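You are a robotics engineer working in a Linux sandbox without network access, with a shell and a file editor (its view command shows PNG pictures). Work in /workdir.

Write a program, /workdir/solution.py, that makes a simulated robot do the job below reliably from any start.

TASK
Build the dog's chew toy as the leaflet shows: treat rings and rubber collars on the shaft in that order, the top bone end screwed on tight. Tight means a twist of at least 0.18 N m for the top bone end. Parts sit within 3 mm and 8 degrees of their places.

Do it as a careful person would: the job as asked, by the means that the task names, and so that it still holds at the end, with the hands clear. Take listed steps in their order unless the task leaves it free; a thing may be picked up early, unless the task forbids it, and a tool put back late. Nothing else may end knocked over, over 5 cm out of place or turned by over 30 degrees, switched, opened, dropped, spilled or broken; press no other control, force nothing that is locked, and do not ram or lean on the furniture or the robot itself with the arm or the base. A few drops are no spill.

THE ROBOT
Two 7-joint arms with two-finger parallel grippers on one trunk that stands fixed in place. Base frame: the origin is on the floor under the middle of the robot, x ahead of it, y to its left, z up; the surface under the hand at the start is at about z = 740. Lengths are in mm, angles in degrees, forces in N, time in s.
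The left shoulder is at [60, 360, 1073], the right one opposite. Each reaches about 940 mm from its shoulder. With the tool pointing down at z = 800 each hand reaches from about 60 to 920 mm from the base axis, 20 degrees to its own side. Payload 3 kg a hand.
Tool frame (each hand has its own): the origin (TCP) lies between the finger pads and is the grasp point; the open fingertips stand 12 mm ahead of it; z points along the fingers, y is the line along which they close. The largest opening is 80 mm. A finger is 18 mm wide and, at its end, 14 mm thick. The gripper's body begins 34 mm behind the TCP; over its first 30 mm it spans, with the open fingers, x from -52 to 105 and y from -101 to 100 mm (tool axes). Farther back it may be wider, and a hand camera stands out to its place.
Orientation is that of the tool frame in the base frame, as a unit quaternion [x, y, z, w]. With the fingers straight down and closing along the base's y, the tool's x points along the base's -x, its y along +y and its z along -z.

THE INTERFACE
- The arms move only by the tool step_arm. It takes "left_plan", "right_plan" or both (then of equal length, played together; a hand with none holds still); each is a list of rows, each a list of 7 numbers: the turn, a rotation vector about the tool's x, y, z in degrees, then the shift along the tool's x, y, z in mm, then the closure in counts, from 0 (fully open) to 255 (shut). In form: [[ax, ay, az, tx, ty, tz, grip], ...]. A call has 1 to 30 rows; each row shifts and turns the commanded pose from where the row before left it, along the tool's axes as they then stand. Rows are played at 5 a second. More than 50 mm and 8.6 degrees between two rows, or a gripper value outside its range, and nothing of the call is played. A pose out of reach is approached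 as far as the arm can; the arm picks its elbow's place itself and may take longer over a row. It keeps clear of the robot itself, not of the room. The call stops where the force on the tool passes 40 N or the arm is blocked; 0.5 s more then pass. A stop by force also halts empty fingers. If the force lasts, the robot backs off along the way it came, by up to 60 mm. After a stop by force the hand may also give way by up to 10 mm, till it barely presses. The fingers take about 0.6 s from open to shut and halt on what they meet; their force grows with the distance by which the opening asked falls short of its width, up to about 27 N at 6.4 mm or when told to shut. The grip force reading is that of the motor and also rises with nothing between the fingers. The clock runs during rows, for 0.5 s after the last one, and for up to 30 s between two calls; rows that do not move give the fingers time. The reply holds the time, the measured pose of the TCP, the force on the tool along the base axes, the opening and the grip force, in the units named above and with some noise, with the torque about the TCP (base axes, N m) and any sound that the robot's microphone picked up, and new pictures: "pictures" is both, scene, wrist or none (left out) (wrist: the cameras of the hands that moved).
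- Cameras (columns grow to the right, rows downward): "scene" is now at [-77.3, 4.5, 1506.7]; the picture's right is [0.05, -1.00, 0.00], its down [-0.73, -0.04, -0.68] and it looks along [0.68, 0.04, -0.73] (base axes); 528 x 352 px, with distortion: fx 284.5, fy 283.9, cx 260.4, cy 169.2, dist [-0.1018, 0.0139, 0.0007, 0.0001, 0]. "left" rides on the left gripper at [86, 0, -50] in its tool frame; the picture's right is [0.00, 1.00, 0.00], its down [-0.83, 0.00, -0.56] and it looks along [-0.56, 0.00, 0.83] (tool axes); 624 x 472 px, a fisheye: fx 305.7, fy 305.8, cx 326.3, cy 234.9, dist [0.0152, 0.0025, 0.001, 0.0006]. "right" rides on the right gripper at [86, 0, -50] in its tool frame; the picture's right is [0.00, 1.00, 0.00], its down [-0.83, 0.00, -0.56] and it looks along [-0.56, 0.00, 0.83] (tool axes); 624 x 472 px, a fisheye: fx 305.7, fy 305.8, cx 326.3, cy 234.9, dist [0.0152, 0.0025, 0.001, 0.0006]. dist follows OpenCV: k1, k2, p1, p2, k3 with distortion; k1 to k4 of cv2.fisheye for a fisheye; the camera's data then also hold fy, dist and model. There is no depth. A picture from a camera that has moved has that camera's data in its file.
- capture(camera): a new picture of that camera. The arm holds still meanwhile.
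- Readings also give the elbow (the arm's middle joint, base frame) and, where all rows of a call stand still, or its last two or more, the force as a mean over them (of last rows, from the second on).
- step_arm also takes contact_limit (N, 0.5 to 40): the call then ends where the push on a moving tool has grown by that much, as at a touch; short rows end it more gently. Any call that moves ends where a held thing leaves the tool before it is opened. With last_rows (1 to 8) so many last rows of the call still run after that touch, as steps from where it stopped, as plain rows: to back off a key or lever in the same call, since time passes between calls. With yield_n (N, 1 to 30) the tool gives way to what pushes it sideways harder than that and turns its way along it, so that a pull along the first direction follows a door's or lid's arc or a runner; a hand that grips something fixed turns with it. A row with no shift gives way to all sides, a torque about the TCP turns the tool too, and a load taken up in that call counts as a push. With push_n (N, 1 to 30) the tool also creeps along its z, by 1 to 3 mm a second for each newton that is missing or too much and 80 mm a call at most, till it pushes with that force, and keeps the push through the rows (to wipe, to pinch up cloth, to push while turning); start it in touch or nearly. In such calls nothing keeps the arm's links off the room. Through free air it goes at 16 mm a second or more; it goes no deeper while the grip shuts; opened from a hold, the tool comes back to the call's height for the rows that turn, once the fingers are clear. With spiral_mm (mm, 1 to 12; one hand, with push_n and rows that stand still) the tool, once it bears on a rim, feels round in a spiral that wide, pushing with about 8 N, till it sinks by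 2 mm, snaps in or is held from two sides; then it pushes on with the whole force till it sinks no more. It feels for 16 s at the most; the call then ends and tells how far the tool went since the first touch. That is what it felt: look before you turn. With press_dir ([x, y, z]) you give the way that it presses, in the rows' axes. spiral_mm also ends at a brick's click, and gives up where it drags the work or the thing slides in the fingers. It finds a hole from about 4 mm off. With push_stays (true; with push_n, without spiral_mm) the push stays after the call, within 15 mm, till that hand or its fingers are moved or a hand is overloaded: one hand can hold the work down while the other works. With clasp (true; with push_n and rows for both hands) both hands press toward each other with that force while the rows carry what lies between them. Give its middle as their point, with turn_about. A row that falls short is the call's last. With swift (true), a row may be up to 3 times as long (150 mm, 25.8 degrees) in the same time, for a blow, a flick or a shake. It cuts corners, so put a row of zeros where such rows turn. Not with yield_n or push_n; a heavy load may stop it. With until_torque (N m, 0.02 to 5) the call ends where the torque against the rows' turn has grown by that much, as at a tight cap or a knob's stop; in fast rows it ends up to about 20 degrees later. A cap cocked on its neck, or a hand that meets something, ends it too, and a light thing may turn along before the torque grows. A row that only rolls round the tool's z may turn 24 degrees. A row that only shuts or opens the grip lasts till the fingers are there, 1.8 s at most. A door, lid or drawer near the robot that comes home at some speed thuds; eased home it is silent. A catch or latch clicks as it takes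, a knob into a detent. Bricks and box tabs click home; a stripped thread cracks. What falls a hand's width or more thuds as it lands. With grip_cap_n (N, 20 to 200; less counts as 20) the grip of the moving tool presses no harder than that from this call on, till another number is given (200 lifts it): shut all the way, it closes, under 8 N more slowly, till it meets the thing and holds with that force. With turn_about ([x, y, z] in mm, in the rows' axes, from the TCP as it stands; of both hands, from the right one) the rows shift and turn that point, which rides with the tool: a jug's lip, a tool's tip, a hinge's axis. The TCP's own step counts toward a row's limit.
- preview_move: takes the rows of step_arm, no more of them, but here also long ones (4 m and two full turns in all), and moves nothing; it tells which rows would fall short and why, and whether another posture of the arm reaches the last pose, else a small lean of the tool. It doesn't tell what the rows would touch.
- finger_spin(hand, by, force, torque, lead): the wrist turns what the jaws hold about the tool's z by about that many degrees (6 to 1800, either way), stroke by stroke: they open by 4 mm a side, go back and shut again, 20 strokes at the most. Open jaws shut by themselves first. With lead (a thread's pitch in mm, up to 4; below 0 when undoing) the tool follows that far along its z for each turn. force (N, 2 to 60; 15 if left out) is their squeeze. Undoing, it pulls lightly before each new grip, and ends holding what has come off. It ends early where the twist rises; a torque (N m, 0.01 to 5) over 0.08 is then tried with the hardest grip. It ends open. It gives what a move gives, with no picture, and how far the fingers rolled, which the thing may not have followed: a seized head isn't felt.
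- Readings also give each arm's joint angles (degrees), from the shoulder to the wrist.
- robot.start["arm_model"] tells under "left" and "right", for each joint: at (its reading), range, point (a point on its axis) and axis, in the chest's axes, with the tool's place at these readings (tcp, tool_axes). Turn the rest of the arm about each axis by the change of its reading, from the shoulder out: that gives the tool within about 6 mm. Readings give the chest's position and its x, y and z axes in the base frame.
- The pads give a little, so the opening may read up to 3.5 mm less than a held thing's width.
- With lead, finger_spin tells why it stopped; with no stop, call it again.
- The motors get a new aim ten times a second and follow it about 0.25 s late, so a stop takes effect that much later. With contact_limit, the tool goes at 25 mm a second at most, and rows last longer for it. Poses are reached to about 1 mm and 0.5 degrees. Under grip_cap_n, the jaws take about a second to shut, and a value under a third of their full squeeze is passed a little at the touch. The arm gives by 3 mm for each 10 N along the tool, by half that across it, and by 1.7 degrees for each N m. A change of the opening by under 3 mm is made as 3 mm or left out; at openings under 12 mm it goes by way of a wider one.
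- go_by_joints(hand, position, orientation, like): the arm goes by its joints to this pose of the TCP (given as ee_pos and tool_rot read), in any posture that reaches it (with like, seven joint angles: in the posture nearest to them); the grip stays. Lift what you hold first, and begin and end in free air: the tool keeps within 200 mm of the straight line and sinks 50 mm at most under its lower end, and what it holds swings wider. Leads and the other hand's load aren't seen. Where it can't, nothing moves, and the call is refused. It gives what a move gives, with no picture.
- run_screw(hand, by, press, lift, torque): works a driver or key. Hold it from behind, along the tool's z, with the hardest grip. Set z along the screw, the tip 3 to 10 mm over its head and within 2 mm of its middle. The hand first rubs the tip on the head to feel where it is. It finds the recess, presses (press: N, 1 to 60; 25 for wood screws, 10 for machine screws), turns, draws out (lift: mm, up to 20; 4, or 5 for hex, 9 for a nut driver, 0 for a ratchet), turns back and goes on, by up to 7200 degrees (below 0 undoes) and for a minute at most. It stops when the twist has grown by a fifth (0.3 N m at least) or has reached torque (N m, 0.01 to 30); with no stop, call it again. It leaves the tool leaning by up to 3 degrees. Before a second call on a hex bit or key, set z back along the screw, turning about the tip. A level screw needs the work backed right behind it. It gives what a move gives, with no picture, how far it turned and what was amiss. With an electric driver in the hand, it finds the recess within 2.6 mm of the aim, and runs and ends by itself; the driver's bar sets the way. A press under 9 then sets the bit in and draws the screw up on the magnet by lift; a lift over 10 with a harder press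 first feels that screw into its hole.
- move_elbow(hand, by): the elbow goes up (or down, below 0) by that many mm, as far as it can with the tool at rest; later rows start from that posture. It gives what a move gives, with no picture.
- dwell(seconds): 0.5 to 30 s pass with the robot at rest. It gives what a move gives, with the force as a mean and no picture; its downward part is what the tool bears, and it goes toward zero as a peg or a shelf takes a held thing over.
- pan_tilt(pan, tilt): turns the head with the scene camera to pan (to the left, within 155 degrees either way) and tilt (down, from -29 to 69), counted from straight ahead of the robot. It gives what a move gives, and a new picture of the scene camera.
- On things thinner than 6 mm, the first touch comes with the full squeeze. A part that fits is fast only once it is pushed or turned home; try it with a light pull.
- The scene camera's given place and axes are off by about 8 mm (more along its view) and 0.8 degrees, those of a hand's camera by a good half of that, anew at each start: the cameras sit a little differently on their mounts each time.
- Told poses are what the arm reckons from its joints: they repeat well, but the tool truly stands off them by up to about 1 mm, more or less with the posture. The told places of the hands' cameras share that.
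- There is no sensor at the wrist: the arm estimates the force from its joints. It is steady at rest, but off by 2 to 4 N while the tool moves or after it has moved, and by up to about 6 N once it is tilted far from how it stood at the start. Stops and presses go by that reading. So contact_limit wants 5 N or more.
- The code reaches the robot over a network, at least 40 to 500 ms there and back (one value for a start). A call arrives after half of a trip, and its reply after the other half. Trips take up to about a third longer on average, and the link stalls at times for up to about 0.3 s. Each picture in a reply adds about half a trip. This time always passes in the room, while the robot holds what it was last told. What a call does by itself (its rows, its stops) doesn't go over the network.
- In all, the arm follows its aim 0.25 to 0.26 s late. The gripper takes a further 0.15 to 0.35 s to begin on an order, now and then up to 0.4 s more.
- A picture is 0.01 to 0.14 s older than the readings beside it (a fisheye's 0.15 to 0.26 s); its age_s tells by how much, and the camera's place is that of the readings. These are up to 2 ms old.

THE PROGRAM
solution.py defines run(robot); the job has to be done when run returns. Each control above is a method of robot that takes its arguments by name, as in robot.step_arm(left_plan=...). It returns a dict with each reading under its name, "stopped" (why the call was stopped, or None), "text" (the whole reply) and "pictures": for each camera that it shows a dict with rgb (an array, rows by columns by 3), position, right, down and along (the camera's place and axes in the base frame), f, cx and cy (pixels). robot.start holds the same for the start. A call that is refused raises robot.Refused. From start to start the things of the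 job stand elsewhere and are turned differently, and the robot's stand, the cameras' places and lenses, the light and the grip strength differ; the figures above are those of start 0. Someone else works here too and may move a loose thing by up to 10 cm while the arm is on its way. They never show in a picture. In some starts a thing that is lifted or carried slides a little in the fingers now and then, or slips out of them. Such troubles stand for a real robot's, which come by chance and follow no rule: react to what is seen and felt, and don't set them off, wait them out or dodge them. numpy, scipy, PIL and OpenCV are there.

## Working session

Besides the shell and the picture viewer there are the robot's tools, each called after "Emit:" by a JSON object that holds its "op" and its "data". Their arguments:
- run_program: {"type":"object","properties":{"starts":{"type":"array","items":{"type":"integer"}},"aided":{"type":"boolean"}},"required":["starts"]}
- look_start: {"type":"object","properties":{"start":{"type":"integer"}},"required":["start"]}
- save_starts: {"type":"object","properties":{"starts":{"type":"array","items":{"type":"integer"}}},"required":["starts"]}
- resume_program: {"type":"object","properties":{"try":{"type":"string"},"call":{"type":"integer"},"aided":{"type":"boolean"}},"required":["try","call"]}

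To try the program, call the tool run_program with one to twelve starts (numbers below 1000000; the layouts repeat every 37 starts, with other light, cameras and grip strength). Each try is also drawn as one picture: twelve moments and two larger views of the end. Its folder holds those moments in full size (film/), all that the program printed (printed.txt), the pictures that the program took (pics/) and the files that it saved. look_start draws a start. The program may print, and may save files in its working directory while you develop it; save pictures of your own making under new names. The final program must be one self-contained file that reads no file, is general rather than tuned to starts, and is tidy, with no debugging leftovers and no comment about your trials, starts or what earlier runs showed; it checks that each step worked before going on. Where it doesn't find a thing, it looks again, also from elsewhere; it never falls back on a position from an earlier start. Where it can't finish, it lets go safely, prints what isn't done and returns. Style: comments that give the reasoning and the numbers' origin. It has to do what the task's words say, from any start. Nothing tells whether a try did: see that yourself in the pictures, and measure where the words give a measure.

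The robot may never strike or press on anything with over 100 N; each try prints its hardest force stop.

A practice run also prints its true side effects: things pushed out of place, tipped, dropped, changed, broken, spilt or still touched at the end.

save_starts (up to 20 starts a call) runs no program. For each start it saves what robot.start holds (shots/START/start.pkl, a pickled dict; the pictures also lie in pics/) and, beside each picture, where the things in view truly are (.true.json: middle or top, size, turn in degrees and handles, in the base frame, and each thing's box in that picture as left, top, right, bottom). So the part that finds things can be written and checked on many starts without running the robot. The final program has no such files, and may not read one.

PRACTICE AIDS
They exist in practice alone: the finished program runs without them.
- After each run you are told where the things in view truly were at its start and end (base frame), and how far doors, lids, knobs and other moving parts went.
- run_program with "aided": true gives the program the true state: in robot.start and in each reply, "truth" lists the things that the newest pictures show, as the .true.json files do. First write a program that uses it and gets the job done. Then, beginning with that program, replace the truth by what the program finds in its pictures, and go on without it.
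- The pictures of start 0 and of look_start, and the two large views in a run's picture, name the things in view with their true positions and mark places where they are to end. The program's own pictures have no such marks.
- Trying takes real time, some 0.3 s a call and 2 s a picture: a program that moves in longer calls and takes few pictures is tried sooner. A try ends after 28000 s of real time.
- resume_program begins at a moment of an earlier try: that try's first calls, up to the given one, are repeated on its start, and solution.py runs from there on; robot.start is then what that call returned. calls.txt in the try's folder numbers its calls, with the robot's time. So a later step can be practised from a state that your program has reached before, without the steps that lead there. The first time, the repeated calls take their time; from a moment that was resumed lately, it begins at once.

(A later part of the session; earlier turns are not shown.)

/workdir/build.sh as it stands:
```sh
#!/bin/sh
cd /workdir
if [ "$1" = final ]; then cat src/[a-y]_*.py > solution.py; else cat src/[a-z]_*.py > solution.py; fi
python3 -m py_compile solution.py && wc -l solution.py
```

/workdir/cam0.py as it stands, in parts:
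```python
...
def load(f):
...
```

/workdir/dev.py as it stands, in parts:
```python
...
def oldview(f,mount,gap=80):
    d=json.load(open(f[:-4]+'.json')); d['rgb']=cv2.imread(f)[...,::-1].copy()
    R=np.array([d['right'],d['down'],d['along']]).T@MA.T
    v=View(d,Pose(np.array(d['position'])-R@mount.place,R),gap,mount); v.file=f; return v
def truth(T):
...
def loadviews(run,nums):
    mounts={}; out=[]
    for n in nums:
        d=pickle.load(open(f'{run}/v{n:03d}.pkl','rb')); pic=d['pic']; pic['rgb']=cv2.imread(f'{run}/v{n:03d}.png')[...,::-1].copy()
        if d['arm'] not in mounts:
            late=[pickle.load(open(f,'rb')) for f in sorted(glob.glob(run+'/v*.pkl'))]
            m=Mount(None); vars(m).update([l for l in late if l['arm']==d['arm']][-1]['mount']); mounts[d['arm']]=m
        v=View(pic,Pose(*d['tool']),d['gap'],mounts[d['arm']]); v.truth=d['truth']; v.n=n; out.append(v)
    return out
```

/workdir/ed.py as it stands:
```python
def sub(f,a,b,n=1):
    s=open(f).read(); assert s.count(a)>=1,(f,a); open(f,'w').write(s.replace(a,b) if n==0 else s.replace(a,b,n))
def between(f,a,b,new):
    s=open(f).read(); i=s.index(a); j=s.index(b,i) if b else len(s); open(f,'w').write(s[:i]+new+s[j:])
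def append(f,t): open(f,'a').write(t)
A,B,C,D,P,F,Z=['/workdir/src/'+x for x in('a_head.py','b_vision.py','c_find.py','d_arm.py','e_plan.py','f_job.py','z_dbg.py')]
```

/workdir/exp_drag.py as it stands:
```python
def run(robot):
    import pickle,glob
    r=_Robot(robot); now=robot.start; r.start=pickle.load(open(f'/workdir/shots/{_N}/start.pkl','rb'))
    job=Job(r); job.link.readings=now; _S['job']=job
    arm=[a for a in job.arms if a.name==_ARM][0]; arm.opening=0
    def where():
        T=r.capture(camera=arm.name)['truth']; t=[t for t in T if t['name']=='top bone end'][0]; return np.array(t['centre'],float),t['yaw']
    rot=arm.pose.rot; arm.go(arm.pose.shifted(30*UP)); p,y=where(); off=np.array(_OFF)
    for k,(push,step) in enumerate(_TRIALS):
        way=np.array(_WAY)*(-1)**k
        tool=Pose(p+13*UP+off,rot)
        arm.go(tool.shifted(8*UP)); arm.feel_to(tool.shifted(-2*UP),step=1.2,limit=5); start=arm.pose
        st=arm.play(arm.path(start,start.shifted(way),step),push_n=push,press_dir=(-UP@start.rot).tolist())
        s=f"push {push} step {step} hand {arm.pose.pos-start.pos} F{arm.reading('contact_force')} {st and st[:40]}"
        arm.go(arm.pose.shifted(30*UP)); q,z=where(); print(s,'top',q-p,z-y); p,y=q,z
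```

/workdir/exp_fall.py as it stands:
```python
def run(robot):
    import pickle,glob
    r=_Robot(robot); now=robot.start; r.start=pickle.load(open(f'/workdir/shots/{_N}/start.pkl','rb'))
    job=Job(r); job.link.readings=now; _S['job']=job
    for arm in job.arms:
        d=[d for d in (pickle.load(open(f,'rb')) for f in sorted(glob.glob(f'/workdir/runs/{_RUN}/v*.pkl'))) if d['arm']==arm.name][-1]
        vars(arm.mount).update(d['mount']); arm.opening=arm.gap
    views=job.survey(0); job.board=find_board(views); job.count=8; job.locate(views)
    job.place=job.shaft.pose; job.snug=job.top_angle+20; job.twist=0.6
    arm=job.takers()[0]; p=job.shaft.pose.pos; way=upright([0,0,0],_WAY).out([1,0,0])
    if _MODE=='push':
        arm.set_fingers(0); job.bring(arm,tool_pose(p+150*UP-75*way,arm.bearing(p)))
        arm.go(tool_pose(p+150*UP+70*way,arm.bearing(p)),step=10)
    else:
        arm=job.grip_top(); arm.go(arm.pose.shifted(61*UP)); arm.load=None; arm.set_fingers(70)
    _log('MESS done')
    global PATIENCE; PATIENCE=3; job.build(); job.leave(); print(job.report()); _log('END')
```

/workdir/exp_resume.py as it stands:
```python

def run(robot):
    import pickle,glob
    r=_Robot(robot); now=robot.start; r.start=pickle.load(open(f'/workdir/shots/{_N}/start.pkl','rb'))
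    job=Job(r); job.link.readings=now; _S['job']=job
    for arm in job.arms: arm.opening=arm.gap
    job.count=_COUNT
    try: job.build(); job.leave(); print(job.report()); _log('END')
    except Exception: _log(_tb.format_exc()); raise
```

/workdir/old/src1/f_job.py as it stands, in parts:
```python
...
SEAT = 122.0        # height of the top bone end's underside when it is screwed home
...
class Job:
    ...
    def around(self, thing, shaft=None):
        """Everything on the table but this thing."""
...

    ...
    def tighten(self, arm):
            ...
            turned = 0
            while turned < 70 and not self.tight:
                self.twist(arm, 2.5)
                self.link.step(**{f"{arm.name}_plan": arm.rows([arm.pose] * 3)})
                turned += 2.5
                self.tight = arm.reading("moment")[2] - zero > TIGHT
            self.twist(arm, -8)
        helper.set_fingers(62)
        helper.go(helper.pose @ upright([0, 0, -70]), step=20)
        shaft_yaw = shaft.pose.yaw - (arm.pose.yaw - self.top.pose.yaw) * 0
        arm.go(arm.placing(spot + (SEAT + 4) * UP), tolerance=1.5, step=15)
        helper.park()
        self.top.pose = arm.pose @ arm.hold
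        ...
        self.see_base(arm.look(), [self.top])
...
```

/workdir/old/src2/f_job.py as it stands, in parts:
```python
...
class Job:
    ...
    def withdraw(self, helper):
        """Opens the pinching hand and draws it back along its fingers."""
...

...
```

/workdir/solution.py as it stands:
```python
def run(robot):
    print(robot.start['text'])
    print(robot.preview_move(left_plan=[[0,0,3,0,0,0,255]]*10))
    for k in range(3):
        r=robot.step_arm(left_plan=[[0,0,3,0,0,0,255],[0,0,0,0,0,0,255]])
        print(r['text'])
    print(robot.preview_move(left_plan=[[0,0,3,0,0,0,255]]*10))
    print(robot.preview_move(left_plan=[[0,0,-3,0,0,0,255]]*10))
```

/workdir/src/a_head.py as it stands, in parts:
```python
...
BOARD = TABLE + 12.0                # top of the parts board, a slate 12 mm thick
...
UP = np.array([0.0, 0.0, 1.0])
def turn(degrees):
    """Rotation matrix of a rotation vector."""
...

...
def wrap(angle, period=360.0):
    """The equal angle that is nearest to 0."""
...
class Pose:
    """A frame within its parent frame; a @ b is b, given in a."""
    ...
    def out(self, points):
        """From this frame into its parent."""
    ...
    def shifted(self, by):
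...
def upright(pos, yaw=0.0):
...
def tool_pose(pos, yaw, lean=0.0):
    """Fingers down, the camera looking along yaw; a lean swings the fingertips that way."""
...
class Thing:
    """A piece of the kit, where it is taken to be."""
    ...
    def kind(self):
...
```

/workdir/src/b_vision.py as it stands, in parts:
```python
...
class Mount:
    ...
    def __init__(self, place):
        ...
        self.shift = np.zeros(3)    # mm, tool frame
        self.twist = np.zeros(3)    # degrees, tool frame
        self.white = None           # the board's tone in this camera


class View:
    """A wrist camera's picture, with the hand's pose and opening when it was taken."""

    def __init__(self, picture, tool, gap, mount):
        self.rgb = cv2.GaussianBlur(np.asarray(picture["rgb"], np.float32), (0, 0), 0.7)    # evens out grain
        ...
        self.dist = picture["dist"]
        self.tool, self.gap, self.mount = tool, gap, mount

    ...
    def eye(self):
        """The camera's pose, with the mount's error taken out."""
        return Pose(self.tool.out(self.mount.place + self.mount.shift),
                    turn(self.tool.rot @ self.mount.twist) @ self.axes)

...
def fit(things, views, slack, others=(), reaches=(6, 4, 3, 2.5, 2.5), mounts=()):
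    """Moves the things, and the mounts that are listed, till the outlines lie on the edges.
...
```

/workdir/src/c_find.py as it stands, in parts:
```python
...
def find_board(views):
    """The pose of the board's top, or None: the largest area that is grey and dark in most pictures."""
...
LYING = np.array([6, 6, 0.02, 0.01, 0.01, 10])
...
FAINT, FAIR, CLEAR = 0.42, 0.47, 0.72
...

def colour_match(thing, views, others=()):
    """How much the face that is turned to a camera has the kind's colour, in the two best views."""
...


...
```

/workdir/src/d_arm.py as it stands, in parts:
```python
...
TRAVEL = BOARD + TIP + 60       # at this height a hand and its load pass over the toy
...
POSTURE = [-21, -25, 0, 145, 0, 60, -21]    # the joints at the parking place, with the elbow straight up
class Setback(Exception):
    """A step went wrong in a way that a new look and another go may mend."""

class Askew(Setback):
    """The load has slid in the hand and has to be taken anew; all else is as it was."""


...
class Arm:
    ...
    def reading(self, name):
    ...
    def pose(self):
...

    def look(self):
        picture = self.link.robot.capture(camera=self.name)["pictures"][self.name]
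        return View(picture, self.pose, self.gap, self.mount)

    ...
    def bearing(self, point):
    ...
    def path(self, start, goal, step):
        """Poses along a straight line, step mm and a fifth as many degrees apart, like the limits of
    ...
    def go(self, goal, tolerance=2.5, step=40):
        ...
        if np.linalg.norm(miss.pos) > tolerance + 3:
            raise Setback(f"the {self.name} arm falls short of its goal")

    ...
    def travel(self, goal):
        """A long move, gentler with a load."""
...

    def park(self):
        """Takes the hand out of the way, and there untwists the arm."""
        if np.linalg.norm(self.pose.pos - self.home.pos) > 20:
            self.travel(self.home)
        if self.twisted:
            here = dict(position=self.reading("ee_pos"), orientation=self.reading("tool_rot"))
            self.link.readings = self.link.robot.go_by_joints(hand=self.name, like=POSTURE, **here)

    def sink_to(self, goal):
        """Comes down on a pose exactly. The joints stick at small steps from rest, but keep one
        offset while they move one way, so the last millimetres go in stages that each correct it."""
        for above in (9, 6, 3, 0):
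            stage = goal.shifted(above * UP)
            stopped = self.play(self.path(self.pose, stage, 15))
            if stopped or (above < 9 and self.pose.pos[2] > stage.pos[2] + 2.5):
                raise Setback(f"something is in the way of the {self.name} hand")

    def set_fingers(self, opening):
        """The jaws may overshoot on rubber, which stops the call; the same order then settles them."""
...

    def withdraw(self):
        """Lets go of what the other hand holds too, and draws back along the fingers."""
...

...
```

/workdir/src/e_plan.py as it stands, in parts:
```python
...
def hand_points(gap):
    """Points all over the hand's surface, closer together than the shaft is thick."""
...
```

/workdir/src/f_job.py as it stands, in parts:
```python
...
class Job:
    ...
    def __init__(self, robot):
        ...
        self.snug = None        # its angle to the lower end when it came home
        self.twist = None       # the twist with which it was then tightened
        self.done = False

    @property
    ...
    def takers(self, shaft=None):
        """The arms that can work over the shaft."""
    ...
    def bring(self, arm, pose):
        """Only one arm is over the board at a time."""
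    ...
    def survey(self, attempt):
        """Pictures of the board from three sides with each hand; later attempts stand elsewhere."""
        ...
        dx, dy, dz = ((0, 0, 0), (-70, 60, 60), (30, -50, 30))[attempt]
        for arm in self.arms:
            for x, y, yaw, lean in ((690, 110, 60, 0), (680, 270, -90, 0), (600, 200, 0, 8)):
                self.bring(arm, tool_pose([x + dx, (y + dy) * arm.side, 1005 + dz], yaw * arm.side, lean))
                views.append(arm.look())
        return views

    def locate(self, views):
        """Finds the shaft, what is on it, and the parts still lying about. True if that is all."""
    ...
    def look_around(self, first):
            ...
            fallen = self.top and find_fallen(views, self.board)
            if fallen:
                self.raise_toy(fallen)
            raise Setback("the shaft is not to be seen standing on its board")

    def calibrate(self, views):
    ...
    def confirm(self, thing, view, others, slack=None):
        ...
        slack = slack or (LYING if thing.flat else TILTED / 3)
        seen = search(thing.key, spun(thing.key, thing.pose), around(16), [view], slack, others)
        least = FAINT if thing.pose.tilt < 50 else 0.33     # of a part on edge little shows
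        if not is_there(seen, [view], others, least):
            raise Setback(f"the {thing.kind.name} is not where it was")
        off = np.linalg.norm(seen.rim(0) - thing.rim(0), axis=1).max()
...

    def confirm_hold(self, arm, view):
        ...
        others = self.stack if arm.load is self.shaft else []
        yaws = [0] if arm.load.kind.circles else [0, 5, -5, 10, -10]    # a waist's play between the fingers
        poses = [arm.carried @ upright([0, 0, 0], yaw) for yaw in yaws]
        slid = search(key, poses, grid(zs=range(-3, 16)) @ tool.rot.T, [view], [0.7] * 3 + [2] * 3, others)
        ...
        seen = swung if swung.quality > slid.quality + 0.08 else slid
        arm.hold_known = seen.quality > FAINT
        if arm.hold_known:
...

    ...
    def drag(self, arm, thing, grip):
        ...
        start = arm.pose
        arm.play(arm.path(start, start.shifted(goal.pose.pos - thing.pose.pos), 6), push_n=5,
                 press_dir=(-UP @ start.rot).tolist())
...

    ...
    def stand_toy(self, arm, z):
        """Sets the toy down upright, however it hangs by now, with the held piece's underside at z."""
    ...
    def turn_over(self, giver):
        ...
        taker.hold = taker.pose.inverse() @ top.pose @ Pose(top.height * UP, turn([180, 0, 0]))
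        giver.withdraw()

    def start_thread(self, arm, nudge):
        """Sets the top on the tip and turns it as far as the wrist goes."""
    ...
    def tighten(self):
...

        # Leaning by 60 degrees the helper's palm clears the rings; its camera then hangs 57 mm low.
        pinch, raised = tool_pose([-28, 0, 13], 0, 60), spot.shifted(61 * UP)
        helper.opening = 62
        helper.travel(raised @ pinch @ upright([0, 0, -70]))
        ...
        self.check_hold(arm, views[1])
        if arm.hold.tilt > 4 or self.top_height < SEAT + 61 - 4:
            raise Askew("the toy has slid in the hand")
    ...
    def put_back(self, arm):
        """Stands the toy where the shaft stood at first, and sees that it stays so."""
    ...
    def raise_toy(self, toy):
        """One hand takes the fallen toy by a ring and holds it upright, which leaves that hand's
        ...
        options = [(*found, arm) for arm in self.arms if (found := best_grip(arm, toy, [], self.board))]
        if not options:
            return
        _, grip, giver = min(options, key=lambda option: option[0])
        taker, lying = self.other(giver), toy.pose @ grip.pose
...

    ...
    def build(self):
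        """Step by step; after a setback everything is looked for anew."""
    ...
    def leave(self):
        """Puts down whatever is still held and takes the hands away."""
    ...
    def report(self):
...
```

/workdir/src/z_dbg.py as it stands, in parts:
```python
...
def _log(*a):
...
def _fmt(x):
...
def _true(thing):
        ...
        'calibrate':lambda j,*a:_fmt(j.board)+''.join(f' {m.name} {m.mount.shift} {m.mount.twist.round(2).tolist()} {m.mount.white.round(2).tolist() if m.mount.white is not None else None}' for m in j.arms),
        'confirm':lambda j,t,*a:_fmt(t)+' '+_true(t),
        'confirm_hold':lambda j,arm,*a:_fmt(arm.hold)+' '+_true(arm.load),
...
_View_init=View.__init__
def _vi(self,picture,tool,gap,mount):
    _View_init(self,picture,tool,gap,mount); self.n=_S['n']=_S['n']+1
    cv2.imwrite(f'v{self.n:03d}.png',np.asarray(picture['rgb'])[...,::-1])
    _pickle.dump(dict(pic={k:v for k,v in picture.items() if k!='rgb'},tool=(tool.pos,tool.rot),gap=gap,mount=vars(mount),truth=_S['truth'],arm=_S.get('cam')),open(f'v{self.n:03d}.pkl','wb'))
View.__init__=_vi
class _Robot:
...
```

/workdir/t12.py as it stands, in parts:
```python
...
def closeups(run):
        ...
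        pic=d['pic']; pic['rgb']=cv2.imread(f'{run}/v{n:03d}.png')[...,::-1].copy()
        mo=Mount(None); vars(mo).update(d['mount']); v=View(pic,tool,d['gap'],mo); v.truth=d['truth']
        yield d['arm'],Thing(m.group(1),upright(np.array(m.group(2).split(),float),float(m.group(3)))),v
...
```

```bash
cd /workdir; cat > a_.py <<'E'
from ed import *
# close-range correction of the mount
sub(B,"""        self.twist = np.zeros(3)    # degrees, tool frame
""","""        self.twist = np.zeros(3)    # degrees, tool frame
        self.nearer = 0.0           # a further shift along the fingers, which holds at close range only
""")
sub(B,"def __init__(self, picture, tool, gap, mount):","def __init__(self, picture, tool, gap, mount, close):")
sub(B,"self.tool, self.gap, self.mount = tool, gap, mount","self.tool, self.gap, self.mount, self.close = tool, gap, mount, close")
sub(B,"""        return Pose(self.tool.out(self.mount.place + self.mount.shift),
                    turn(self.tool.rot @ self.mount.twist) @ self.axes)""","""        return Pose(self.tool.out(self.mount.place + self.mount.shift + self.close * self.mount.nearer * UP),
                    turn(self.tool.rot @ self.mount.twist) @ self.axes)""")
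sub(D,"""    def look(self):
        picture = self.link.robot.capture(camera=self.name)["pictures"][self.name]
        return View(picture, self.pose, self.gap, self.mount)""","""    def look(self, close=True):
        picture = self.link.robot.capture(camera=self.name)["pictures"][self.name]
        return View(picture, self.pose, self.gap, self.mount, close)""")
sub(F,"views.append(arm.look())","views.append(arm.look(close=False))")
sub(C,'''def colour_match(''','''def correct_range(thing, view, others):
    """Pictures from afar leave a camera's height unsure by up to 3 mm, which spoils a close fit of
    something that lies flat. So that is fitted again at any height; a bone end, with its long smooth
    outline, then tells the error well enough to keep it."""
    free = Thing(thing.key, thing.pose)
    fit([free], [view], LYING + [0, 0, 2, 0, 0, 0], others, (8, 6, 4, 3, 2.5, 2.5))
    rise = free.pose.pos[2] - thing.pose.pos[2]
    if free.quality > max(thing.quality + 0.08, CLEAR) and abs(rise) < 5:
        thing.pose, thing.quality = free.pose.shifted(-rise * UP), free.quality
        if not thing.kind.circles:
            view.mount.nearer += rise


def colour_match(''')
sub(F,"""around(16), [view], slack, others)
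""","""around(16), [view], slack, others)
        if slack is LYING:
            correct_range(seen, view, others)
""")
# holds
sub(F,"""        yaws = [0] if arm.load.kind.circles else [0, 5, -5, 10, -10]    # a waist's play between the fingers
""","""        # A bone end's waist has play between the fingers, and its pale outline shows better than a collar's.
        yaws, least = ([0], FAINT) if arm.load.kind.circles else (sorted(range(-24, 25, 4), key=abs), 0.6)
""")
sub(F,"arm.hold_known = seen.quality > FAINT","arm.hold_known = seen.quality > least")
# postures
sub(D,'''class Askew(Setback):''','''class Stuck(Setback):
    """An arm's joints, as they stand, do not allow a move."""


class Askew(Setback):''')
sub(D,'''raise Setback(f"the {self.name} arm falls short of its goal")''','''raise Stuck(f"the {self.name} arm falls short of its goal")''')
between(D,'    def park(self):','    def sink_to(','''    def park(self):
        """Takes the hand out of the way, and there brings the joints back to their plain posture.
        That way is not straight, so an arm that is stuck goes it only from high over the toy."""
        try:
            if np.linalg.norm(self.pose.pos - self.home.pos) > 20:
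                self.travel(self.home)
        except Stuck:
            if self.pose.pos[2] < TRAVEL - 4:
                raise
        if abs(np.subtract(self.reading("joint angles"), POSTURE)).max() > 30:
            self.link.readings = self.link.robot.go_by_joints(
                hand=self.name, position=self.home.pos.tolist(), like=POSTURE,
                orientation=Rotation.from_matrix(self.home.rot).as_quat().tolist())

''')
sub(F,"""        for arm in self.arms:
            for x, y, yaw, lean in""","""        for arm in self.arms:
            arm.park()
            for x, y, yaw, lean in""")
sub(D,'''    def withdraw(self):''','''    def withdraw(self, by=70):''')
sub(D,'''upright([0, 0, -70]), step=20)''','''upright([0, 0, -by]), step=20)''')
sub(F,'''        giver.withdraw()
        self.stand_toy(taker, BOARD + SEAT)
''','''        giver.withdraw(170)     # from under the other hand's palm
        self.put_back(taker)
''')
sub(F,'''        if not options:
            return
        _, grip, giver''','''        if not options:
            raise Setback("no hand gets at the fallen toy")
        _, grip, giver''')
sub(F,'''            if fallen:
                self.raise_toy(fallen)
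            raise Setback("the shaft is not to be seen standing on its board")
''','''            if not fallen:
                raise Setback("the shaft is not to be seen standing on its board")
            print("the toy lies on its side")
            self.raise_toy(fallen)
''')
# drag
sub(F,"thing.pose.pos), 6), push_n=5,","thing.pose.pos), 3), push_n=8,")
# tighten
sub(F,'''        # Leaning by 60 degrees the helper's palm clears the rings; its camera then hangs 57 mm low.
        pinch, raised = tool_pose([-28, 0, 13], 0, 60), spot.shifted(61 * UP)
''','''        # Leaning by 60 degrees the helper's palm clears the rings. Over a top that stands crosswise the
        # other palm reaches out to its wrist, which then has to be lower. Its camera hangs lowest of all.
        pinch = tool_pose([-28, 0, 13], 0, 60 if abs(wrap(self.top_angle, 180)) < 35 else 66)
        lift = 4 - pinch.out(hand_points(62))[:, 2].min()
        raised = spot.shifted(lift * UP)
''')
sub(F,"self.top_height < SEAT + 61 - 4","self.top_height < SEAT + lift - 4")
sub(F,'''            self.twist = None
            if turned > 35:''','''            self.twist = None
            self.arms.reverse()     # the hands change roles
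            if turned > 35:''')
sub(Z,"def _vi(self,picture,tool,gap,mount):\n    _View_init(self,picture,tool,gap,mount);","def _vi(self,picture,tool,gap,mount,close):\n    _View_init(self,picture,tool,gap,mount,close);")
sub(Z,"gap=gap,mount=vars(mount),","gap=gap,close=close,mount=vars(mount),")
sub(Z,"'confirm':lambda j,t,*a:_fmt(t)+' '+_true(t),","'confirm':lambda j,t,v,*a:_fmt(t)+' '+_true(t)+f' nearer{v.mount.nearer:.1f}',")
sub('dev.py',"d['gap'],mounts[d['arm']]);","d['gap'],mounts[d['arm']],d.get('close',False));")
sub('dev.py',"R),gap,mount)","R),gap,mount,False)")
sub('t12.py',"d['gap'],mo)","d['gap'],mo,False)")
E
python3 a_.py && ./build.sh && python3 - <<'E'
import sys; sys.path.insert(0,'/workdir')
from dev import *
for l in (60,66): print(4-tool_pose([-28,0,13],0,l).out(hand_points(62))[:,2].min())
E
grep -n "top_angle" src/f_job.py; awk 'length>110' src/[a-y]*.py
```

```text
1906 solution.py
60.530743608719405
70.13955055776249
376:    def top_angle(self):
475:                self.snug = self.top_angle
490:        pinch = tool_pose([-28, 0, 13], 0, 60 if abs(wrap(self.top_angle, 180)) < 35 else 66)
558:        turned = wrap(self.snug - self.top_angle - 60, 180) + 60
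```

```bash
cd /workdir; python3 - <<'E'
from ed import *
sub(F,"60 if abs(wrap(self.top_angle, 180)) < 35 else 66","60 if -20 < wrap(self.snug, 180) < 60 else 66")
E
./build.sh; ls shots | tr '\n' ' '; (echo "_N=19;_COUNT=8"; cat exp_resume.py) >> solution.py; grep -h "past snug" runs/032*/printed.txt
```

```text
1906 solution.py
0 1 10 100 101 102 103 104 105 106 107 108 109 11 110 111 112 113 114 115 116 117 118 119 12 120 121 122 123 124 125 126 127 128 129 13 130 131 132 133 134 135 136 137 138 139 14 140 141 142 143 144 145 146 147 148 149 15 150 151 152 153 154 155 156 157 158 159 16 160 161 162 163 164 165 166 167 168 169 17 170 171 172 173 174 175 176 177 178 179 18 19 2 20 21 22 23 24 25 26 27 28 29 3 30 31 32 33 34 35 36 4 5 6 7 8 9 the top has gone 19 degrees past snug, under 0.68 N m
the top has gone 18 degrees past snug, under 0.68 N m
the top has gone 17 degrees past snug, under 0.70 N m
the top has gone 13 degrees past snug, under 0.66 N m
the top has gone 20 degrees past snug, under 0.65 N m
the top has gone 11 degrees past snug, under 0.63 N m
the top has gone 17 degrees past snug, under 0.68 N m
the top has gone 18 degrees past snug, under 0.60 N m
the top has gone 11 degrees past snug, under 0.60 N m
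the top has gone 2 degrees past snug, under 0.24 N m
the top has gone 13 degrees past snug, under 0.66 N m
the top has gone 13 degrees past snug, under 0.72 N m
```

Emit:
{"op": "resume_program", "data": {"try": "032_start389", "call": 439, "aided": true}}

```text
start 389: the program ran to its end; ended at 1610 s after 368 calls; force stops 0; side effects: none; picture: runs/035_start389/film.png
truly, at the start (base frame, mm): bone shaft middle [685.0, 30.0, 819.0], turned -90.0 degrees; rawhide ring middle [843.0, -192.0, 756.0], turned -131.0 degrees; blue rubber collar middle [607.0, 52.0, 759.0], turned 30.0 degrees; sweet potato ring middle [723.0, 174.0, 756.0], turned -45.0 degrees; green rubber collar middle [642.0, -255.0, 759.0], turned -142.0 degrees; sweet potato ring middle [580.0, -179.0, 756.0], turned 116.0 degrees; purple rubber collar middle [640.0, 252.0, 759.0], turned -176.0 degrees; rawhide ring middle [843.0, 245.0, 756.0], turned -8.0 degrees; red rubber collar middle [731.0, -136.0, 759.0], turned 96.0 degrees; top bone end middle [835.0, 148.0, 765.0], turned -131.0 degrees; chew toy parts board middle [735.0, 30.0, 746.0], turned -90.0 degrees
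truly, at the end (base frame, mm): bone shaft middle [696.0, 45.0, 819.0], turned 108.0 degrees; rawhide ring middle [696.0, 44.0, 854.0], turned 77.0 degrees; blue rubber collar middle [696.0, 44.0, 794.0], turned -123.0 degrees; sweet potato ring middle [696.0, 44.0, 806.0], turned 155.0 degrees; green rubber collar middle [696.0, 44.0, 818.0], turned 68.0 degrees; sweet potato ring middle [696.0, 44.0, 830.0], turned -45.0 degrees; purple rubber collar middle [696.0, 44.0, 842.0], turned 15.0 degrees; rawhide ring middle [696.0, 44.0, 782.0], turned -163.0 degrees; red rubber collar middle [696.0, 44.0, 866.0], turned -70.0 degrees; top bone end middle [696.0, 45.0, 887.0], turned -169.0 degrees
the fingers missed the top bone end
the fingers missed the top bone end
the fingers missed the top bone end
the fingers missed the top bone end
the fingers missed the top bone end
the fingers missed the top bone end
the top bone end is not where it was
the top bone end is not where it was
the fingers missed the top bone end
not done: screw the top bone end on tight
```

```bash
cd /workdir; cut -c1-240 runs/035_start389/log.txt | grep -v "travel\|->  q\[" | head -90
```

```text
 708.8 c0    stand_back
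 708.8 c0    look_around 0
 708.8 c0      survey 0
 738.7 c15       -> [6]  
 738.7 c15     calibrate [6]
 738.7 c15       locate [6]
 738.7 c15         -> True count 8 
                    shaft@[689.9  36.1 752. ] y28.5 t0.0 q0.54 err[0.9 3.1 0. ] yaw-2.5
                    top@[688.8  36.2 873.9] y-62.9 t1.1 q0.60 err[ 0.   3.  -0.1] yaw0.1 cpu21
 738.7 c15       ->  [737.  31. 752.] y-0.0 t0.0 right [ 0.2 -0.2  4.2] [-0.17, -0.32, 0.39] [-0.07000000029802322, 0.009999999776482582, 4.449999809265137] left [-0.3 -6.9 -5.1] [-0.62, 0.66, -0.99] [-0.0, 0.07000000029802322, 4.4099998474
 738.7 c15     locate [6]
 738.7 c15       -> True count 8 
                    shaft@[690.9  33.7 752. ] y31.2 t0.0 q0.59 err[ 1.9  0.7 -0. ] yaw0.2
                    top@[691.6  32.4 873. ] y113.3 t1.3 q0.54 err[ 2.7 -0.3 -1. ] yaw-3.7 cpu24
 738.7 c15   screw_on
 738.7 c15     grip_top
 777.2 c19       see_toy right
 777.2 c20         confirm top@[691.6  32.4 873. ] y113.3 t1.3 v7 [8] slack=[6]
 777.2 c20           search top@[688.4  38.3 868.4] y116.3 t0.7 [v7] 0.85
 777.2 c20           -> 9.41 top@[688.4  38.3 868.4] y116.3 t0.7 err[-0.4  5.4 -5.6] yaw-0.7 nearer0.0 
 777.2 c20         base_under_top v7 752.00
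 777.2 c20           search shaft@[687.6  40.4 752. ] y37.3 t0.0 [v7] 0.68
 777.2 c20           -> shaft@[687.6  40.4 752. ] y37.3 t0.0  
 777.2 c20         ->  shaft@[687.6  40.4 752. ] y37.3 t0.0 err[-1.4  7.4 -0. ] yaw6.3 top top@[688.4  38.3 868.4] y116.3 t0.7 err[-0.4  5.4 -5.6] yaw-0.7 rel 79 
 777.2 c20       take right top@[688.4  38.3 868.4] y116.3 t0.0 grip(c0 gap48.0 [ 0.   0.  18.5] y-0.0 t0.0)
 777.2 c20         right.feel_to [688.4  38.3 896.9] y116.3 t0.0 limit=7
 780.6 c21           -> False [688.   39.  896.3] y116.2 t0.2 F[2.1, 1.1, 0.9] M[-0.1, 0.33, 0.05] gap58.3 gf0.0 q[7, 53, 38, 73, -33, 64, -68] sw-33 w39 
 780.6 c21         right.sink_to [688.4  38.3 886.9] y116.3 t0.0
 784.5 c25           ->  [688.1  38.2 887.1] y116.7 t0.3 F[-1.6, 0.7, 2.4] M[-0.1, -0.21, 0.13] gap58.3 gf0.1 q[7, 54, 38, 74, -33, 64, -69] sw-33 w39 
 784.5 c25         right.set_fingers 0.00
 786.6 c26           ->  [687.8  38.1 887.1] y116.7 t0.3 F[-2.7, 0.0, 2.4] M[-0.02, -0.28, 0.12] gap33.8 gf21.3 q[7, 54, 38, 74, -33, 63, -69] sw-33 w39 
 786.6 c26         ->  [687.8  38.1 887.1] y116.7 t0.3 F[-2.7, 0.0, 2.4] M[-0.02, -0.28, 0.12] gap33.8 gf21.3 q[7, 54, 38, 74, -33, 63, -69] sw-33 w39 
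 786.6 c26       -> right  
 786.6 c26     is_fast right
 787.8 c28       confirm_hold right v8
 787.8 c28         search top@[690.1  39.2 882.1] y116.9 t1.5 [v8] 0.83
 787.8 c28         search top@[691.8  34.7 885.6] y113.7 t4.3 [v8] 0.49
 787.8 c28         ->  [-0.4 -2.1 19.5] y-0.2 t1.3 err[-0.6  6.3 -6.9] yaw-0.1 truetilt1 
 787.8 c28       base_under_top v8 752.00
 787.8 c28         search shaft@[688.3  42.4 752. ] y31.2 t0.0 [v8] 0.42
 787.8 c28         -> shaft@[688.3  42.4 752. ] y31.2 t0.0  
 787.8 c28       base_under_top v8 765.68
 787.8 c28         search shaft@[688.4  40.6 765.7] y37.6 t0.0 [v8] 0.63
 787.8 c28         -> shaft@[688.4  40.6 765.7] y37.6 t0.0  
 787.8 c28       right.set_down 868.37
 787.8 c28         right.feel_to [688.5  37.9 891.9] y116.7 t0.3
 790.1 c29           -> False [688.5  38.1 892. ] y116.7 t0.4 F[2.2, 1.3, -1.3] M[-0.13, 0.2, 0.29] gap33.8 gf21.1 q[7, 54, 38, 74, -33, 64, -69] sw-33 w39 
 790.1 c29         right.feel_to [688.5  37.9 886.4] y116.7 t0.3 step=1.20 limit=5
 790.1 c30           STOP stopped in row 6 (right hand): the force on the tool changed by as much as was asked; the commanded pose now lies on the row's line, as far along as the tool got
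 792.0 c30           -> True [688.7  38.  887.1] y116.7 t0.3 F[-0.1, -0.5, -1.5] M[0.11, -0.08, 0.26] gap33.8 gf21.4 q[7, 54, 38, 74, -33, 63, -69] sw-33 w39 
 792.0 c30         right.set_fingers 50.00
 793.9 c31           ->  [688.7  38.  887.1] y116.7 t0.4 F[0.2, 0.0, 0.9] M[0.03, -0.05, 0.22] gap49.9 gf0.1 q[7, 54, 38, 74, -33, 63, -69] sw-33 w39 
 795.3 c32         ->  [688.   37.8 932.2] y116.7 t0.3 F[-0.7, 0.8, 0.4] M[-0.07, -0.15, -0.01] gap49.9 gf0.0 q[7, 51, 39, 73, -31, 67, -70] sw-32 w39 
 795.3 c32       -> True  
 795.3 c32     grip_top right
 798.2 c35       see_toy right
 798.2 c36         confirm top@[690.3  39.3 868.4] y116.9 t0.0 v9 [8] slack=[6]
 798.2 c36           search top@[688.9  39.2 867.5] y116.4 t0.6 [v9] 0.86
 798.2 c36           -> 2.21 top@[688.9  39.2 867.5] y116.4 t0.6 err[-0.   6.1 -6.5] yaw-0.6 nearer0.0 
 798.2 c36         base_under_top v9 752.00
 798.2 c36           search shaft@[688.5  40.6 752. ] y36.5 t0.0 [v9] 0.7
 798.2 c36           -> shaft@[688.5  40.6 752. ] y36.5 t0.0  
 798.2 c36         ->  shaft@[688.5  40.6 752. ] y36.5 t0.0 err[-0.5  7.6 -0. ] yaw5.5 top top@[688.9  39.2 867.5] y116.4 t0.6 err[-0.   6.1 -6.5] yaw-0.6 rel 80 
 798.2 c36       take right top@[688.9  39.2 867.5] y116.4 t0.0 grip(c0 gap48.0 [ 0.   0.  18.5] y-0.0 t0.0)
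 798.2 c36         right.feel_to [688.9  39.2 896. ] y116.4 t0.0 limit=7
 801.4 c37           -> False [688.5  38.8 895.3] y116.2 t0.3 F[1.0, 0.4, 0.4] M[-0.07, 0.16, 0.19] gap60.0 gf0.1 q[8, 53, 37, 73, -32, 64, -69] sw-32 w39 
 801.4 c37         right.sink_to [688.9  39.2 886. ] y116.4 t0.0
 805.2 c41           ->  [688.7  39.1 885.7] y116.2 t0.3 F[-0.8, 0.9, 0.7] M[-0.13, -0.02, 0.23] gap60.0 gf0.1 q[8, 54, 36, 73, -33, 63, -69] sw-32 w39 
 805.2 c41         right.set_fingers 0.00
 807.2 c42           ->  [688.9  38.9 885.8] y116.2 t0.3 F[-0.6, 0.3, 1.0] M[-0.08, -0.03, 0.23] gap39.4 gf20.8 q[8, 54, 36, 74, -33, 63, -69] sw-32 w39 
 807.2 c42         right.set_fingers 50.00
 809.1 c43           ->  [688.9  38.9 885.8] y116.2 t0.3 F[-0.8, 0.5, 0.8] M[-0.09, -0.05, 0.24] gap50.4 gf0.1 q[8, 54, 36, 74, -33, 63, -69] sw-32 w39 
 809.1 c43         !! the fingers missed the top bone end
 809.1 c43       !! the fingers missed the top bone end
 809.1 c43     !! the fingers missed the top bone end
 809.1 c43   stand_back
 809.1 c43   look_around 0
 809.1 c43     survey 0
 828.5 c53       JOINTS right [-26.4, -25.7, 5.1, 151.2, 2.6, 54.4, -23.1]
 841.4 c59       -> [6]  
 841.4 c59     locate [6]
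 841.4 c59       -> True count 8 
                    shaft@[696.3  30.6 752. ] y38.6 t0.0 q0.55 err[2.3 0.6 0. ] yaw0.6
                    top@[697.7  29.4 872.6] y120.2 t1.5 q0.49 err[ 3.8 -0.2 -1.4] yaw-3.8 cpu24
 841.4 c59   screw_on
 841.4 c59     grip_top
 867.9 c61       JOINTS left [-26.1, -25.7, 4.8, 151.3, 2.5, 54.2, -23.0]
 874.5 c63       see_toy right
 874.5 c64         confirm top@[697.7  29.4 872.6] y120.2 t1.5 v16 [8] slack=[6]
 874.5 c64           search top@[693.4  35.5 868. ] y123.2 t1.0 [v16] 0.86
```

```bash
cd /workdir; cat > exp_resume.py <<'E'

def _rejoin(robot):
    import pickle,glob
    r=_Robot(robot); now=robot.start; r.start=pickle.load(open(f'/workdir/shots/{_N}/start.pkl','rb'))
    job=Job(r); job.link.readings=now; _S['job']=job
    for arm in job.arms:
        d=[d for d in (pickle.load(open(f,'rb')) for f in sorted(glob.glob(f'/workdir/runs/{_RUN}/v*.pkl'))) if d['arm']==arm.name][-1]
        vars(arm.mount).update(d['mount']); arm.opening=arm.gap
    views=job.survey(0); job.board=find_board(views); job.count=_COUNT; job.locate(views); job.place=job.shaft.pose
    return job
def run(robot):
    try:
        job=_rejoin(robot)
        if _MODE:
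            job.snug=job.top_angle+20; job.twist=0.6
            arm=job.takers()[0]; p=job.shaft.pose.pos; way=upright([0,0,0],_WAY).out([1,0,0])
            arm.set_fingers(0); job.bring(arm,tool_pose(p+150*UP-75*way,arm.bearing(p)))
            arm.go(tool_pose(p+150*UP+70*way,arm.bearing(p)),step=10); _log('MESS done')
        job.build(); job.leave(); print(job.report()); _log('END')
    except Exception: _log(_tb.format_exc()); raise
E
./build.sh; (echo "_N=19;_COUNT=8;_RUN='032_start389';_MODE=None"; cat exp_resume.py) >> solution.py
```

```text
1906 solution.py
```

Emit:
{"op": "resume_program", "data": {"try": "032_start389", "call": 439, "aided": true}}

```text
start 389: the program ran to its end; ended at 918 s after 116 calls; force stops 0; side effects: none; picture: runs/036_start389/film.png
truly, at the start (base frame, mm): bone shaft middle [685.0, 30.0, 819.0], turned -90.0 degrees; rawhide ring middle [843.0, -192.0, 756.0], turned -131.0 degrees; blue rubber collar middle [607.0, 52.0, 759.0], turned 30.0 degrees; sweet potato ring middle [723.0, 174.0, 756.0], turned -45.0 degrees; green rubber collar middle [642.0, -255.0, 759.0], turned -142.0 degrees; sweet potato ring middle [580.0, -179.0, 756.0], turned 116.0 degrees; purple rubber collar middle [640.0, 252.0, 759.0], turned -176.0 degrees; rawhide ring middle [843.0, 245.0, 756.0], turned -8.0 degrees; red rubber collar middle [731.0, -136.0, 759.0], turned 96.0 degrees; top bone end middle [835.0, 148.0, 765.0], turned -131.0 degrees; chew toy parts board middle [735.0, 30.0, 746.0], turned -90.0 degrees
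truly, at the end (base frame, mm): bone shaft middle [689.0, 39.0, 819.0], turned 14.0 degrees; rawhide ring middle [689.0, 39.0, 854.0], turned -23.0 degrees; blue rubber collar middle [689.0, 39.0, 794.0], turned 143.0 degrees; sweet potato ring middle [689.0, 39.0, 806.0], turned 61.0 degrees; green rubber collar middle [689.0, 39.0, 818.0], turned -28.0 degrees; sweet potato ring middle [689.0, 39.0, 830.0], turned -142.0 degrees; purple rubber collar middle [689.0, 39.0, 842.0], turned -84.0 degrees; rawhide ring middle [689.0, 39.0, 782.0], turned 102.0 degrees; red rubber collar middle [689.0, 39.0, 866.0], turned -172.0 degrees; top bone end middle [689.0, 39.0, 887.0], turned 81.0 degrees
the top has gone 16 degrees past snug, under 0.74 N m
done: the chew toy is built and its top is tight
```

```bash
cd /workdir; grep -n "tighten" runs/036_start389/log.txt; n=$(grep -n "tighten" runs/036_start389/log.txt | head -1 | cut -d: -f1); sed -n "$n,\$p" runs/036_start389/log.txt | cut -c1-220 | grep -v "twist 3\|HELPER" | head -50; tail -3 runs/032_start273/calls.txt; ./build.sh; (echo "_N=14;_COUNT=8;_RUN='032_start273';_MODE='push';_WAY=100"; cat exp_resume.py) >> solution.py
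```

```text
136: 850.3 c71   tighten
 850.3 c71   tighten
 850.3 c71     carry_toy right [675.   0. 752.] y90.0 t0.0
 853.0 c73     left.travel [675.   91.9 863.6] y-90.0 t66.0
 861.1 c77       ->  q[12, 40, -2, 102, 84, 66, -139] sw3 
 862.6 c80     check_hold right v18
 862.6 c80       confirm_hold right v18
 862.6 c80         search top@[674.9  -0.5 944.8] y174.5 t1.2 [v18] 0.93
 862.6 c80         search top@[675.   -0.5 944.8] y174.6 t1.2 [v18] 0.93
 862.6 c80         ->  [ 0.3  1.1 18.2] y-0.3 t1.0 err[-0.  -0.8 -0.2] yaw-0.5 
 862.6 c80     search shaft@[676.    0.9 822.8] y-90.2 t0.5 [v17, v18] 0.9
 862.6 c80     left.close_in [676.   28.9 835.9] y-90.2 t65.7
 864.2 c81       left.feel_to [676.   28.9 835.9] y-90.2 t65.7 step=5 limit=7
 866.7 c82         -> False [676.2  28.6 835.9] y-90.1 t65.9 F[-2.3, 5.0, -1.1] M[-0.18, 0.18, -0.02] gap62.6 gf0.2 q[16, 46, 1, 97, 87, 60, -139] sw1 w-17 
 866.7 c82       ->  [676.2  28.6 835.9] y-90.1 t65.9 F[-2.3, 5.0, -1.1] M[-0.18, 0.18, -0.02] gap62.6 gf0.2 q[16, 46, 1, 97, 87, 60, -139] sw1 w-17 
 866.7 c82     left.pinch_lobe
 866.7 c82       left.set_fingers 0
 868.7 c83         ->  [675.8  28.7 835.9] y-90.1 t65.9 F[-2.2, 6.5, -0.7] M[-0.04, 0.21, 0.03] gap39.4 gf20.4 q[16, 46, 1, 97, 87, 60, -139] sw1 w-17 
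 868.7 c83       ->  [675.8  28.7 835.9] y-90.1 t65.9 F[-2.2, 6.5, -0.7] M[-0.04, 0.21, 0.03] gap39.4 gf20.4 q[16, 46, 1, 97, 87, 60, -139] sw1 w-17 
 869.7 c84       ->  [674.5   0.5 962.7] y171.7 t0.3 F[0.3, 1.2, -1.0] M[-0.15, -0.02, 0.32] gap33.6 gf20.9 q[5, 40, 34, 84, -23, 64, -129] sw-24 w96 
 870.6 c85       ->  [674.6   1.  963. ] y168.6 t0.0 F[1.7, 1.0, -1.1] M[0.01, 0.1, 0.3] gap33.6 gf20.7 q[5, 40, 33, 83, -23, 64, -126] sw-23 w93 
 871.6 c86       ->  [675.1   0.6 962.9] y165.4 t0.3 F[-2.1, 1.3, -1.4] M[0.04, -0.09, 0.23] gap33.6 gf21.4 q[6, 40, 33, 83, -23, 64, -123] sw-23 w90 
 872.5 c87       ->  [675.1   0.6 962.9] y162.3 t0.3 F[0.4, 1.7, -2.8] M[-0.07, -0.03, 0.18] gap33.4 gf20.7 q[6, 40, 32, 83, -22, 64, -120] sw-22 w87 
 873.5 c88       ->  [675.3   0.6 963.2] y159.5 t0.2 F[0.8, 1.2, -1.6] M[0.05, -0.03, 0.09] gap33.1 gf20.5 q[6, 40, 32, 83, -22, 64, -118] sw-22 w84 
 874.5 c89       ->  [675.3  -0.  963.4] y156.5 t0.3 F[-0.7, 1.4, -2.3] M[0.07, -0.11, 0.11] gap32.9 gf21.5 q[6, 39, 31, 83, -21, 64, -115] sw-22 w81 
 875.4 c90       ->  [674.9   0.2 963.2] y153.8 t0.1 F[-0.5, 3.5, -2.5] M[-0.09, -0.02, 0.41] gap32.6 gf20.8 q[7, 39, 31, 83, -21, 64, -112] sw-21 w78 
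 876.4 c91       ->  [674.9   0.3 963.4] y151.0 t0.2 F[-0.3, 1.9, -2.4] M[-0.09, 0.09, 0.5] gap32.6 gf20.9 q[7, 39, 30, 83, -21, 64, -110] sw-21 w76 
 877.4 c92       ->  [675.2   0.6 963.3] y148.0 t0.5 F[-3.4, 3.4, -0.4] M[-0.12, 0.12, 0.54] gap32.6 gf20.8 q[8, 39, 30, 83, -20, 64, -107] sw-21 w73 
 878.3 c93       ->  [675.    0.3 963.3] y144.8 t0.4 F[-3.3, 3.9, -1.4] M[0.03, 0.16, 0.5] gap32.6 gf21.4 q[8, 39, 29, 83, -20, 64, -104] sw-20 w69 
 879.3 c94       ->  [674.6   0.2 963.3] y141.6 t0.6 F[-4.3, 3.2, -3.2] M[0.05, 0.2, 0.43] gap32.6 gf21.1 q[8, 39, 29, 83, -19, 63, -101] sw-20 w66 
 880.2 c95       ->  [674.9   0.7 962.9] y139.0 t0.8 F[-4.9, 3.6, -0.4] M[-0.1, 0.23, 0.41] gap32.6 gf20.8 q[9, 39, 29, 83, -19, 63, -99] sw-19 w64 
 881.2 c96       ->  [673.8   0.9 963.6] y136.2 t0.8 F[-6.3, 2.9, -2.7] M[0.02, 0.16, 0.38] gap32.6 gf21.2 q[9, 38, 28, 83, -18, 63, -96] sw-19 w61 
 882.2 c97       ->  [674.1   0.5 963.4] y133.2 t0.7 F[-4.2, 3.6, -0.4] M[-0.18, 0.33, 0.56] gap32.6 gf21.4 q[9, 38, 28, 83, -18, 63, -93] sw-19 w58 
 883.1 c98       ->  [674.4   0.3 962.8] y130.5 t0.8 F[-4.9, 4.7, -1.2] M[-0.22, 0.59, 0.75] gap32.6 gf20.8 q[10, 38, 27, 83, -18, 63, -91] sw-19 w55 
 884.1 c99       ->  [674.5   0.5 963.2] y127.5 t0.8 F[-4.4, 2.6, 0.3] M[-0.04, 0.59, 0.85] gap32.6 gf20.9 q[10, 38, 27, 83, -17, 64, -88] sw-18 w52 
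 884.1 c99     left.withdraw
 884.1 c99       left.set_fingers 62
 886.7 c100        ->  [677.1  28.7 836.3] y-91.3 t65.6 F[1.3, 5.7, -1.4] M[-0.23, 0.38, -0.38] gap62.2 gf0.1 q[16, 46, 1, 96, 86, 61, -138] sw1 w-18 
 889.2 c102      ->  [677.9  92.1 865.7] y-91.2 t65.5 F[-0.7, 6.6, -0.6] M[-0.26, 0.3, -0.14] gap62.2 gf0.0 q[12, 40, -1, 101, 82, 66, -138] sw3 w-23 
 889.2 c102    put_back right
 890.8 c103      left.travel [ 420.  500. 1030.] y-0.0 t0.0
 896.9 c105        ->  q[-25, -26, 4, 152, 3, 54, -24] sw2 
 896.9 c105      carry_toy right [688.8  33.9 752. ] y30.6 t0.0
 905.2 c108      stand_toy right 874.00
 905.2 c109        confirm_hold right v19
 905.2 c109          search top@[687.9  35.2 888.2] y81.7 t2.3 [v19] 0.88
 905.2 c109          search top@[681.8  23.1 895.2] y70.9 t13.3 [v19] 0.32
 905.2 c109          ->  [-0.6  1.6 18.3] y-14.5 t3.0 err[-2.3  0.7  0.2] yaw-0.3 truetilt2 
 905.2 c109        right.set_down 874.00
 905.2 c109          right.feel_to [689.5  34.1 896.3] y67.2 t1.0
 906.9 c110            -> False [690.   34.2 896.1] y67.2 t1.0 F[1.1, 2.2, -0.5] M[-0.21, 0.0, 0.19] gap32.6 gf20.6 q[22, 48, 14, 74, -12, 61, -30] sw-12 w-10 
616 1167.3 s capture
617 1169.1 s step_arm
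618 1173.3 s step_arm
1906 solution.py
```

Emit:
{"op": "resume_program", "data": {"try": "032_start273", "call": 618, "aided": true}}

```text
start 273: the program crashed; ended at 1212 s after 15 calls; force stops 2, the hardest at 40 N; side effects: none; picture: runs/037_start273/film.png
truly, at the start (base frame, mm): bone shaft middle [638.0, -59.0, 819.0], turned -91.0 degrees; rawhide ring middle [819.0, -66.0, 756.0], turned -144.0 degrees; blue rubber collar middle [546.0, 58.0, 759.0], turned 22.0 degrees; sweet potato ring middle [665.0, 143.0, 756.0], turned -57.0 degrees; green rubber collar middle [559.0, -332.0, 759.0], turned -4.0 degrees; sweet potato ring middle [529.0, -73.0, 756.0], turned -58.0 degrees; purple rubber collar middle [572.0, -144.0, 759.0], turned -91.0 degrees; rawhide ring middle [800.0, 88.0, 756.0], turned 73.0 degrees; red rubber collar middle [783.0, -230.0, 759.0], turned 90.0 degrees; top bone end middle [714.0, 4.0, 765.0], turned -66.0 degrees; chew toy parts board middle [688.0, -60.0, 746.0], turned -91.0 degrees
truly, at the end (base frame, mm): bone shaft middle [640.0, -62.0, 819.0], turned -85.0 degrees; rawhide ring middle [641.0, -62.0, 782.0], turned -130.0 degrees; blue rubber collar middle [640.0, -62.0, 794.0], turned 45.0 degrees; sweet potato ring middle [640.0, -62.0, 830.0], turned -32.0 degrees; green rubber collar middle [640.0, -62.0, 818.0], turned 31.0 degrees; sweet potato ring middle [640.0, -62.0, 806.0], turned -14.0 degrees; purple rubber collar middle [640.0, -62.0, 842.0], turned -74.0 degrees; rawhide ring middle [640.0, -62.0, 854.0], turned 83.0 degrees; red rubber collar middle [640.0, -62.0, 866.0], turned 94.0 degrees; top bone end middle [762.0, 30.0, 765.0], turned -71.0 degrees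; chew toy parts board middle [688.0, -60.0, 746.0], turned -91.0 degrees
Traceback (most recent call last):
  File "solution.py", line 1922, in run
    job.snug=job.top_angle+20; job.twist=0.6
             ^^^^^^^^^^^^^
  File "solution.py", line 1556, in top_angle
    return self.top.pose.yaw - self.shaft.pose.yaw
           ^^^^^^^^^^^^^
AttributeError: 'NoneType' object has no attribute 'pose'
```

```bash
cd /workdir; for r in 350 311 236 118; do echo $r $(tail -1 runs/032_start$r/calls.txt) $(grep -c '!!' runs/032_start$r/log.txt) $(grep -c ' drag ' runs/032_start$r/log.txt); done; ./build.sh; (echo "_N=17;_COUNT=8;_RUN='032_start350';_MODE='push';_WAY=100"; cat exp_resume.py) >> solution.py
```

```text
350 517 938.4 s step_arm 6 0
311 499 861.3 s step_arm 3 0
236 471 952.5 s step_arm 3 1
118 517 1006.4 s step_arm 6 1
1906 solution.py
```

Emit:
{"op": "resume_program", "data": {"try": "032_start350", "call": 517, "aided": true}}

```text
start 350: the program ran to its end; ended at 1267 s after 107 calls; force stops 0; side effects: none; picture: runs/038_start350/film.png
truly, at the start (base frame, mm): bone shaft middle [681.0, -65.0, 819.0], turned 85.0 degrees; rawhide ring middle [771.0, -82.0, 756.0], turned 117.0 degrees; blue rubber collar middle [607.0, 53.0, 759.0], turned -79.0 degrees; sweet potato ring middle [849.0, 34.0, 756.0], turned 17.0 degrees; green rubber collar middle [590.0, -185.0, 759.0], turned -68.0 degrees; sweet potato ring middle [632.0, -270.0, 756.0], turned 72.0 degrees; purple rubber collar middle [583.0, -30.0, 759.0], turned 27.0 degrees; rawhide ring middle [757.0, 31.0, 756.0], turned -154.0 degrees; red rubber collar middle [838.0, -274.0, 759.0], turned 50.0 degrees; top bone end middle [801.0, -173.0, 765.0], turned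 177.0 degrees; chew toy parts board middle [730.0, -79.0, 746.0], turned -87.0 degrees
truly, at the end (base frame, mm): bone shaft middle [681.0, -66.0, 819.0], turned 83.0 degrees; rawhide ring middle [681.0, -65.0, 782.0], turned 110.0 degrees; blue rubber collar middle [680.0, -66.0, 794.0], turned -69.0 degrees; sweet potato ring middle [681.0, -66.0, 806.0], turned 18.0 degrees; green rubber collar middle [681.0, -66.0, 818.0], turned -72.0 degrees; sweet potato ring middle [680.0, -66.0, 830.0], turned 73.0 degrees; purple rubber collar middle [680.0, -66.0, 842.0], turned 35.0 degrees; rawhide ring middle [681.0, -66.0, 854.0], turned 174.0 degrees; red rubber collar middle [681.0, -66.0, 866.0], turned 53.0 degrees; top bone end middle [681.0, -66.0, 887.0], turned -87.0 degrees
the toy lies on its side
the top has gone 20 degrees past snug, under 0.60 N m
done: the chew toy is built and its top is tight
```

```bash
cd /workdir; ./build.sh; df -h /workdir | tail -1; du -sh runs
```

```text
1906 solution.py
/dev/vda        252G  5.3G   76G   7% /
3.5G	runs
```

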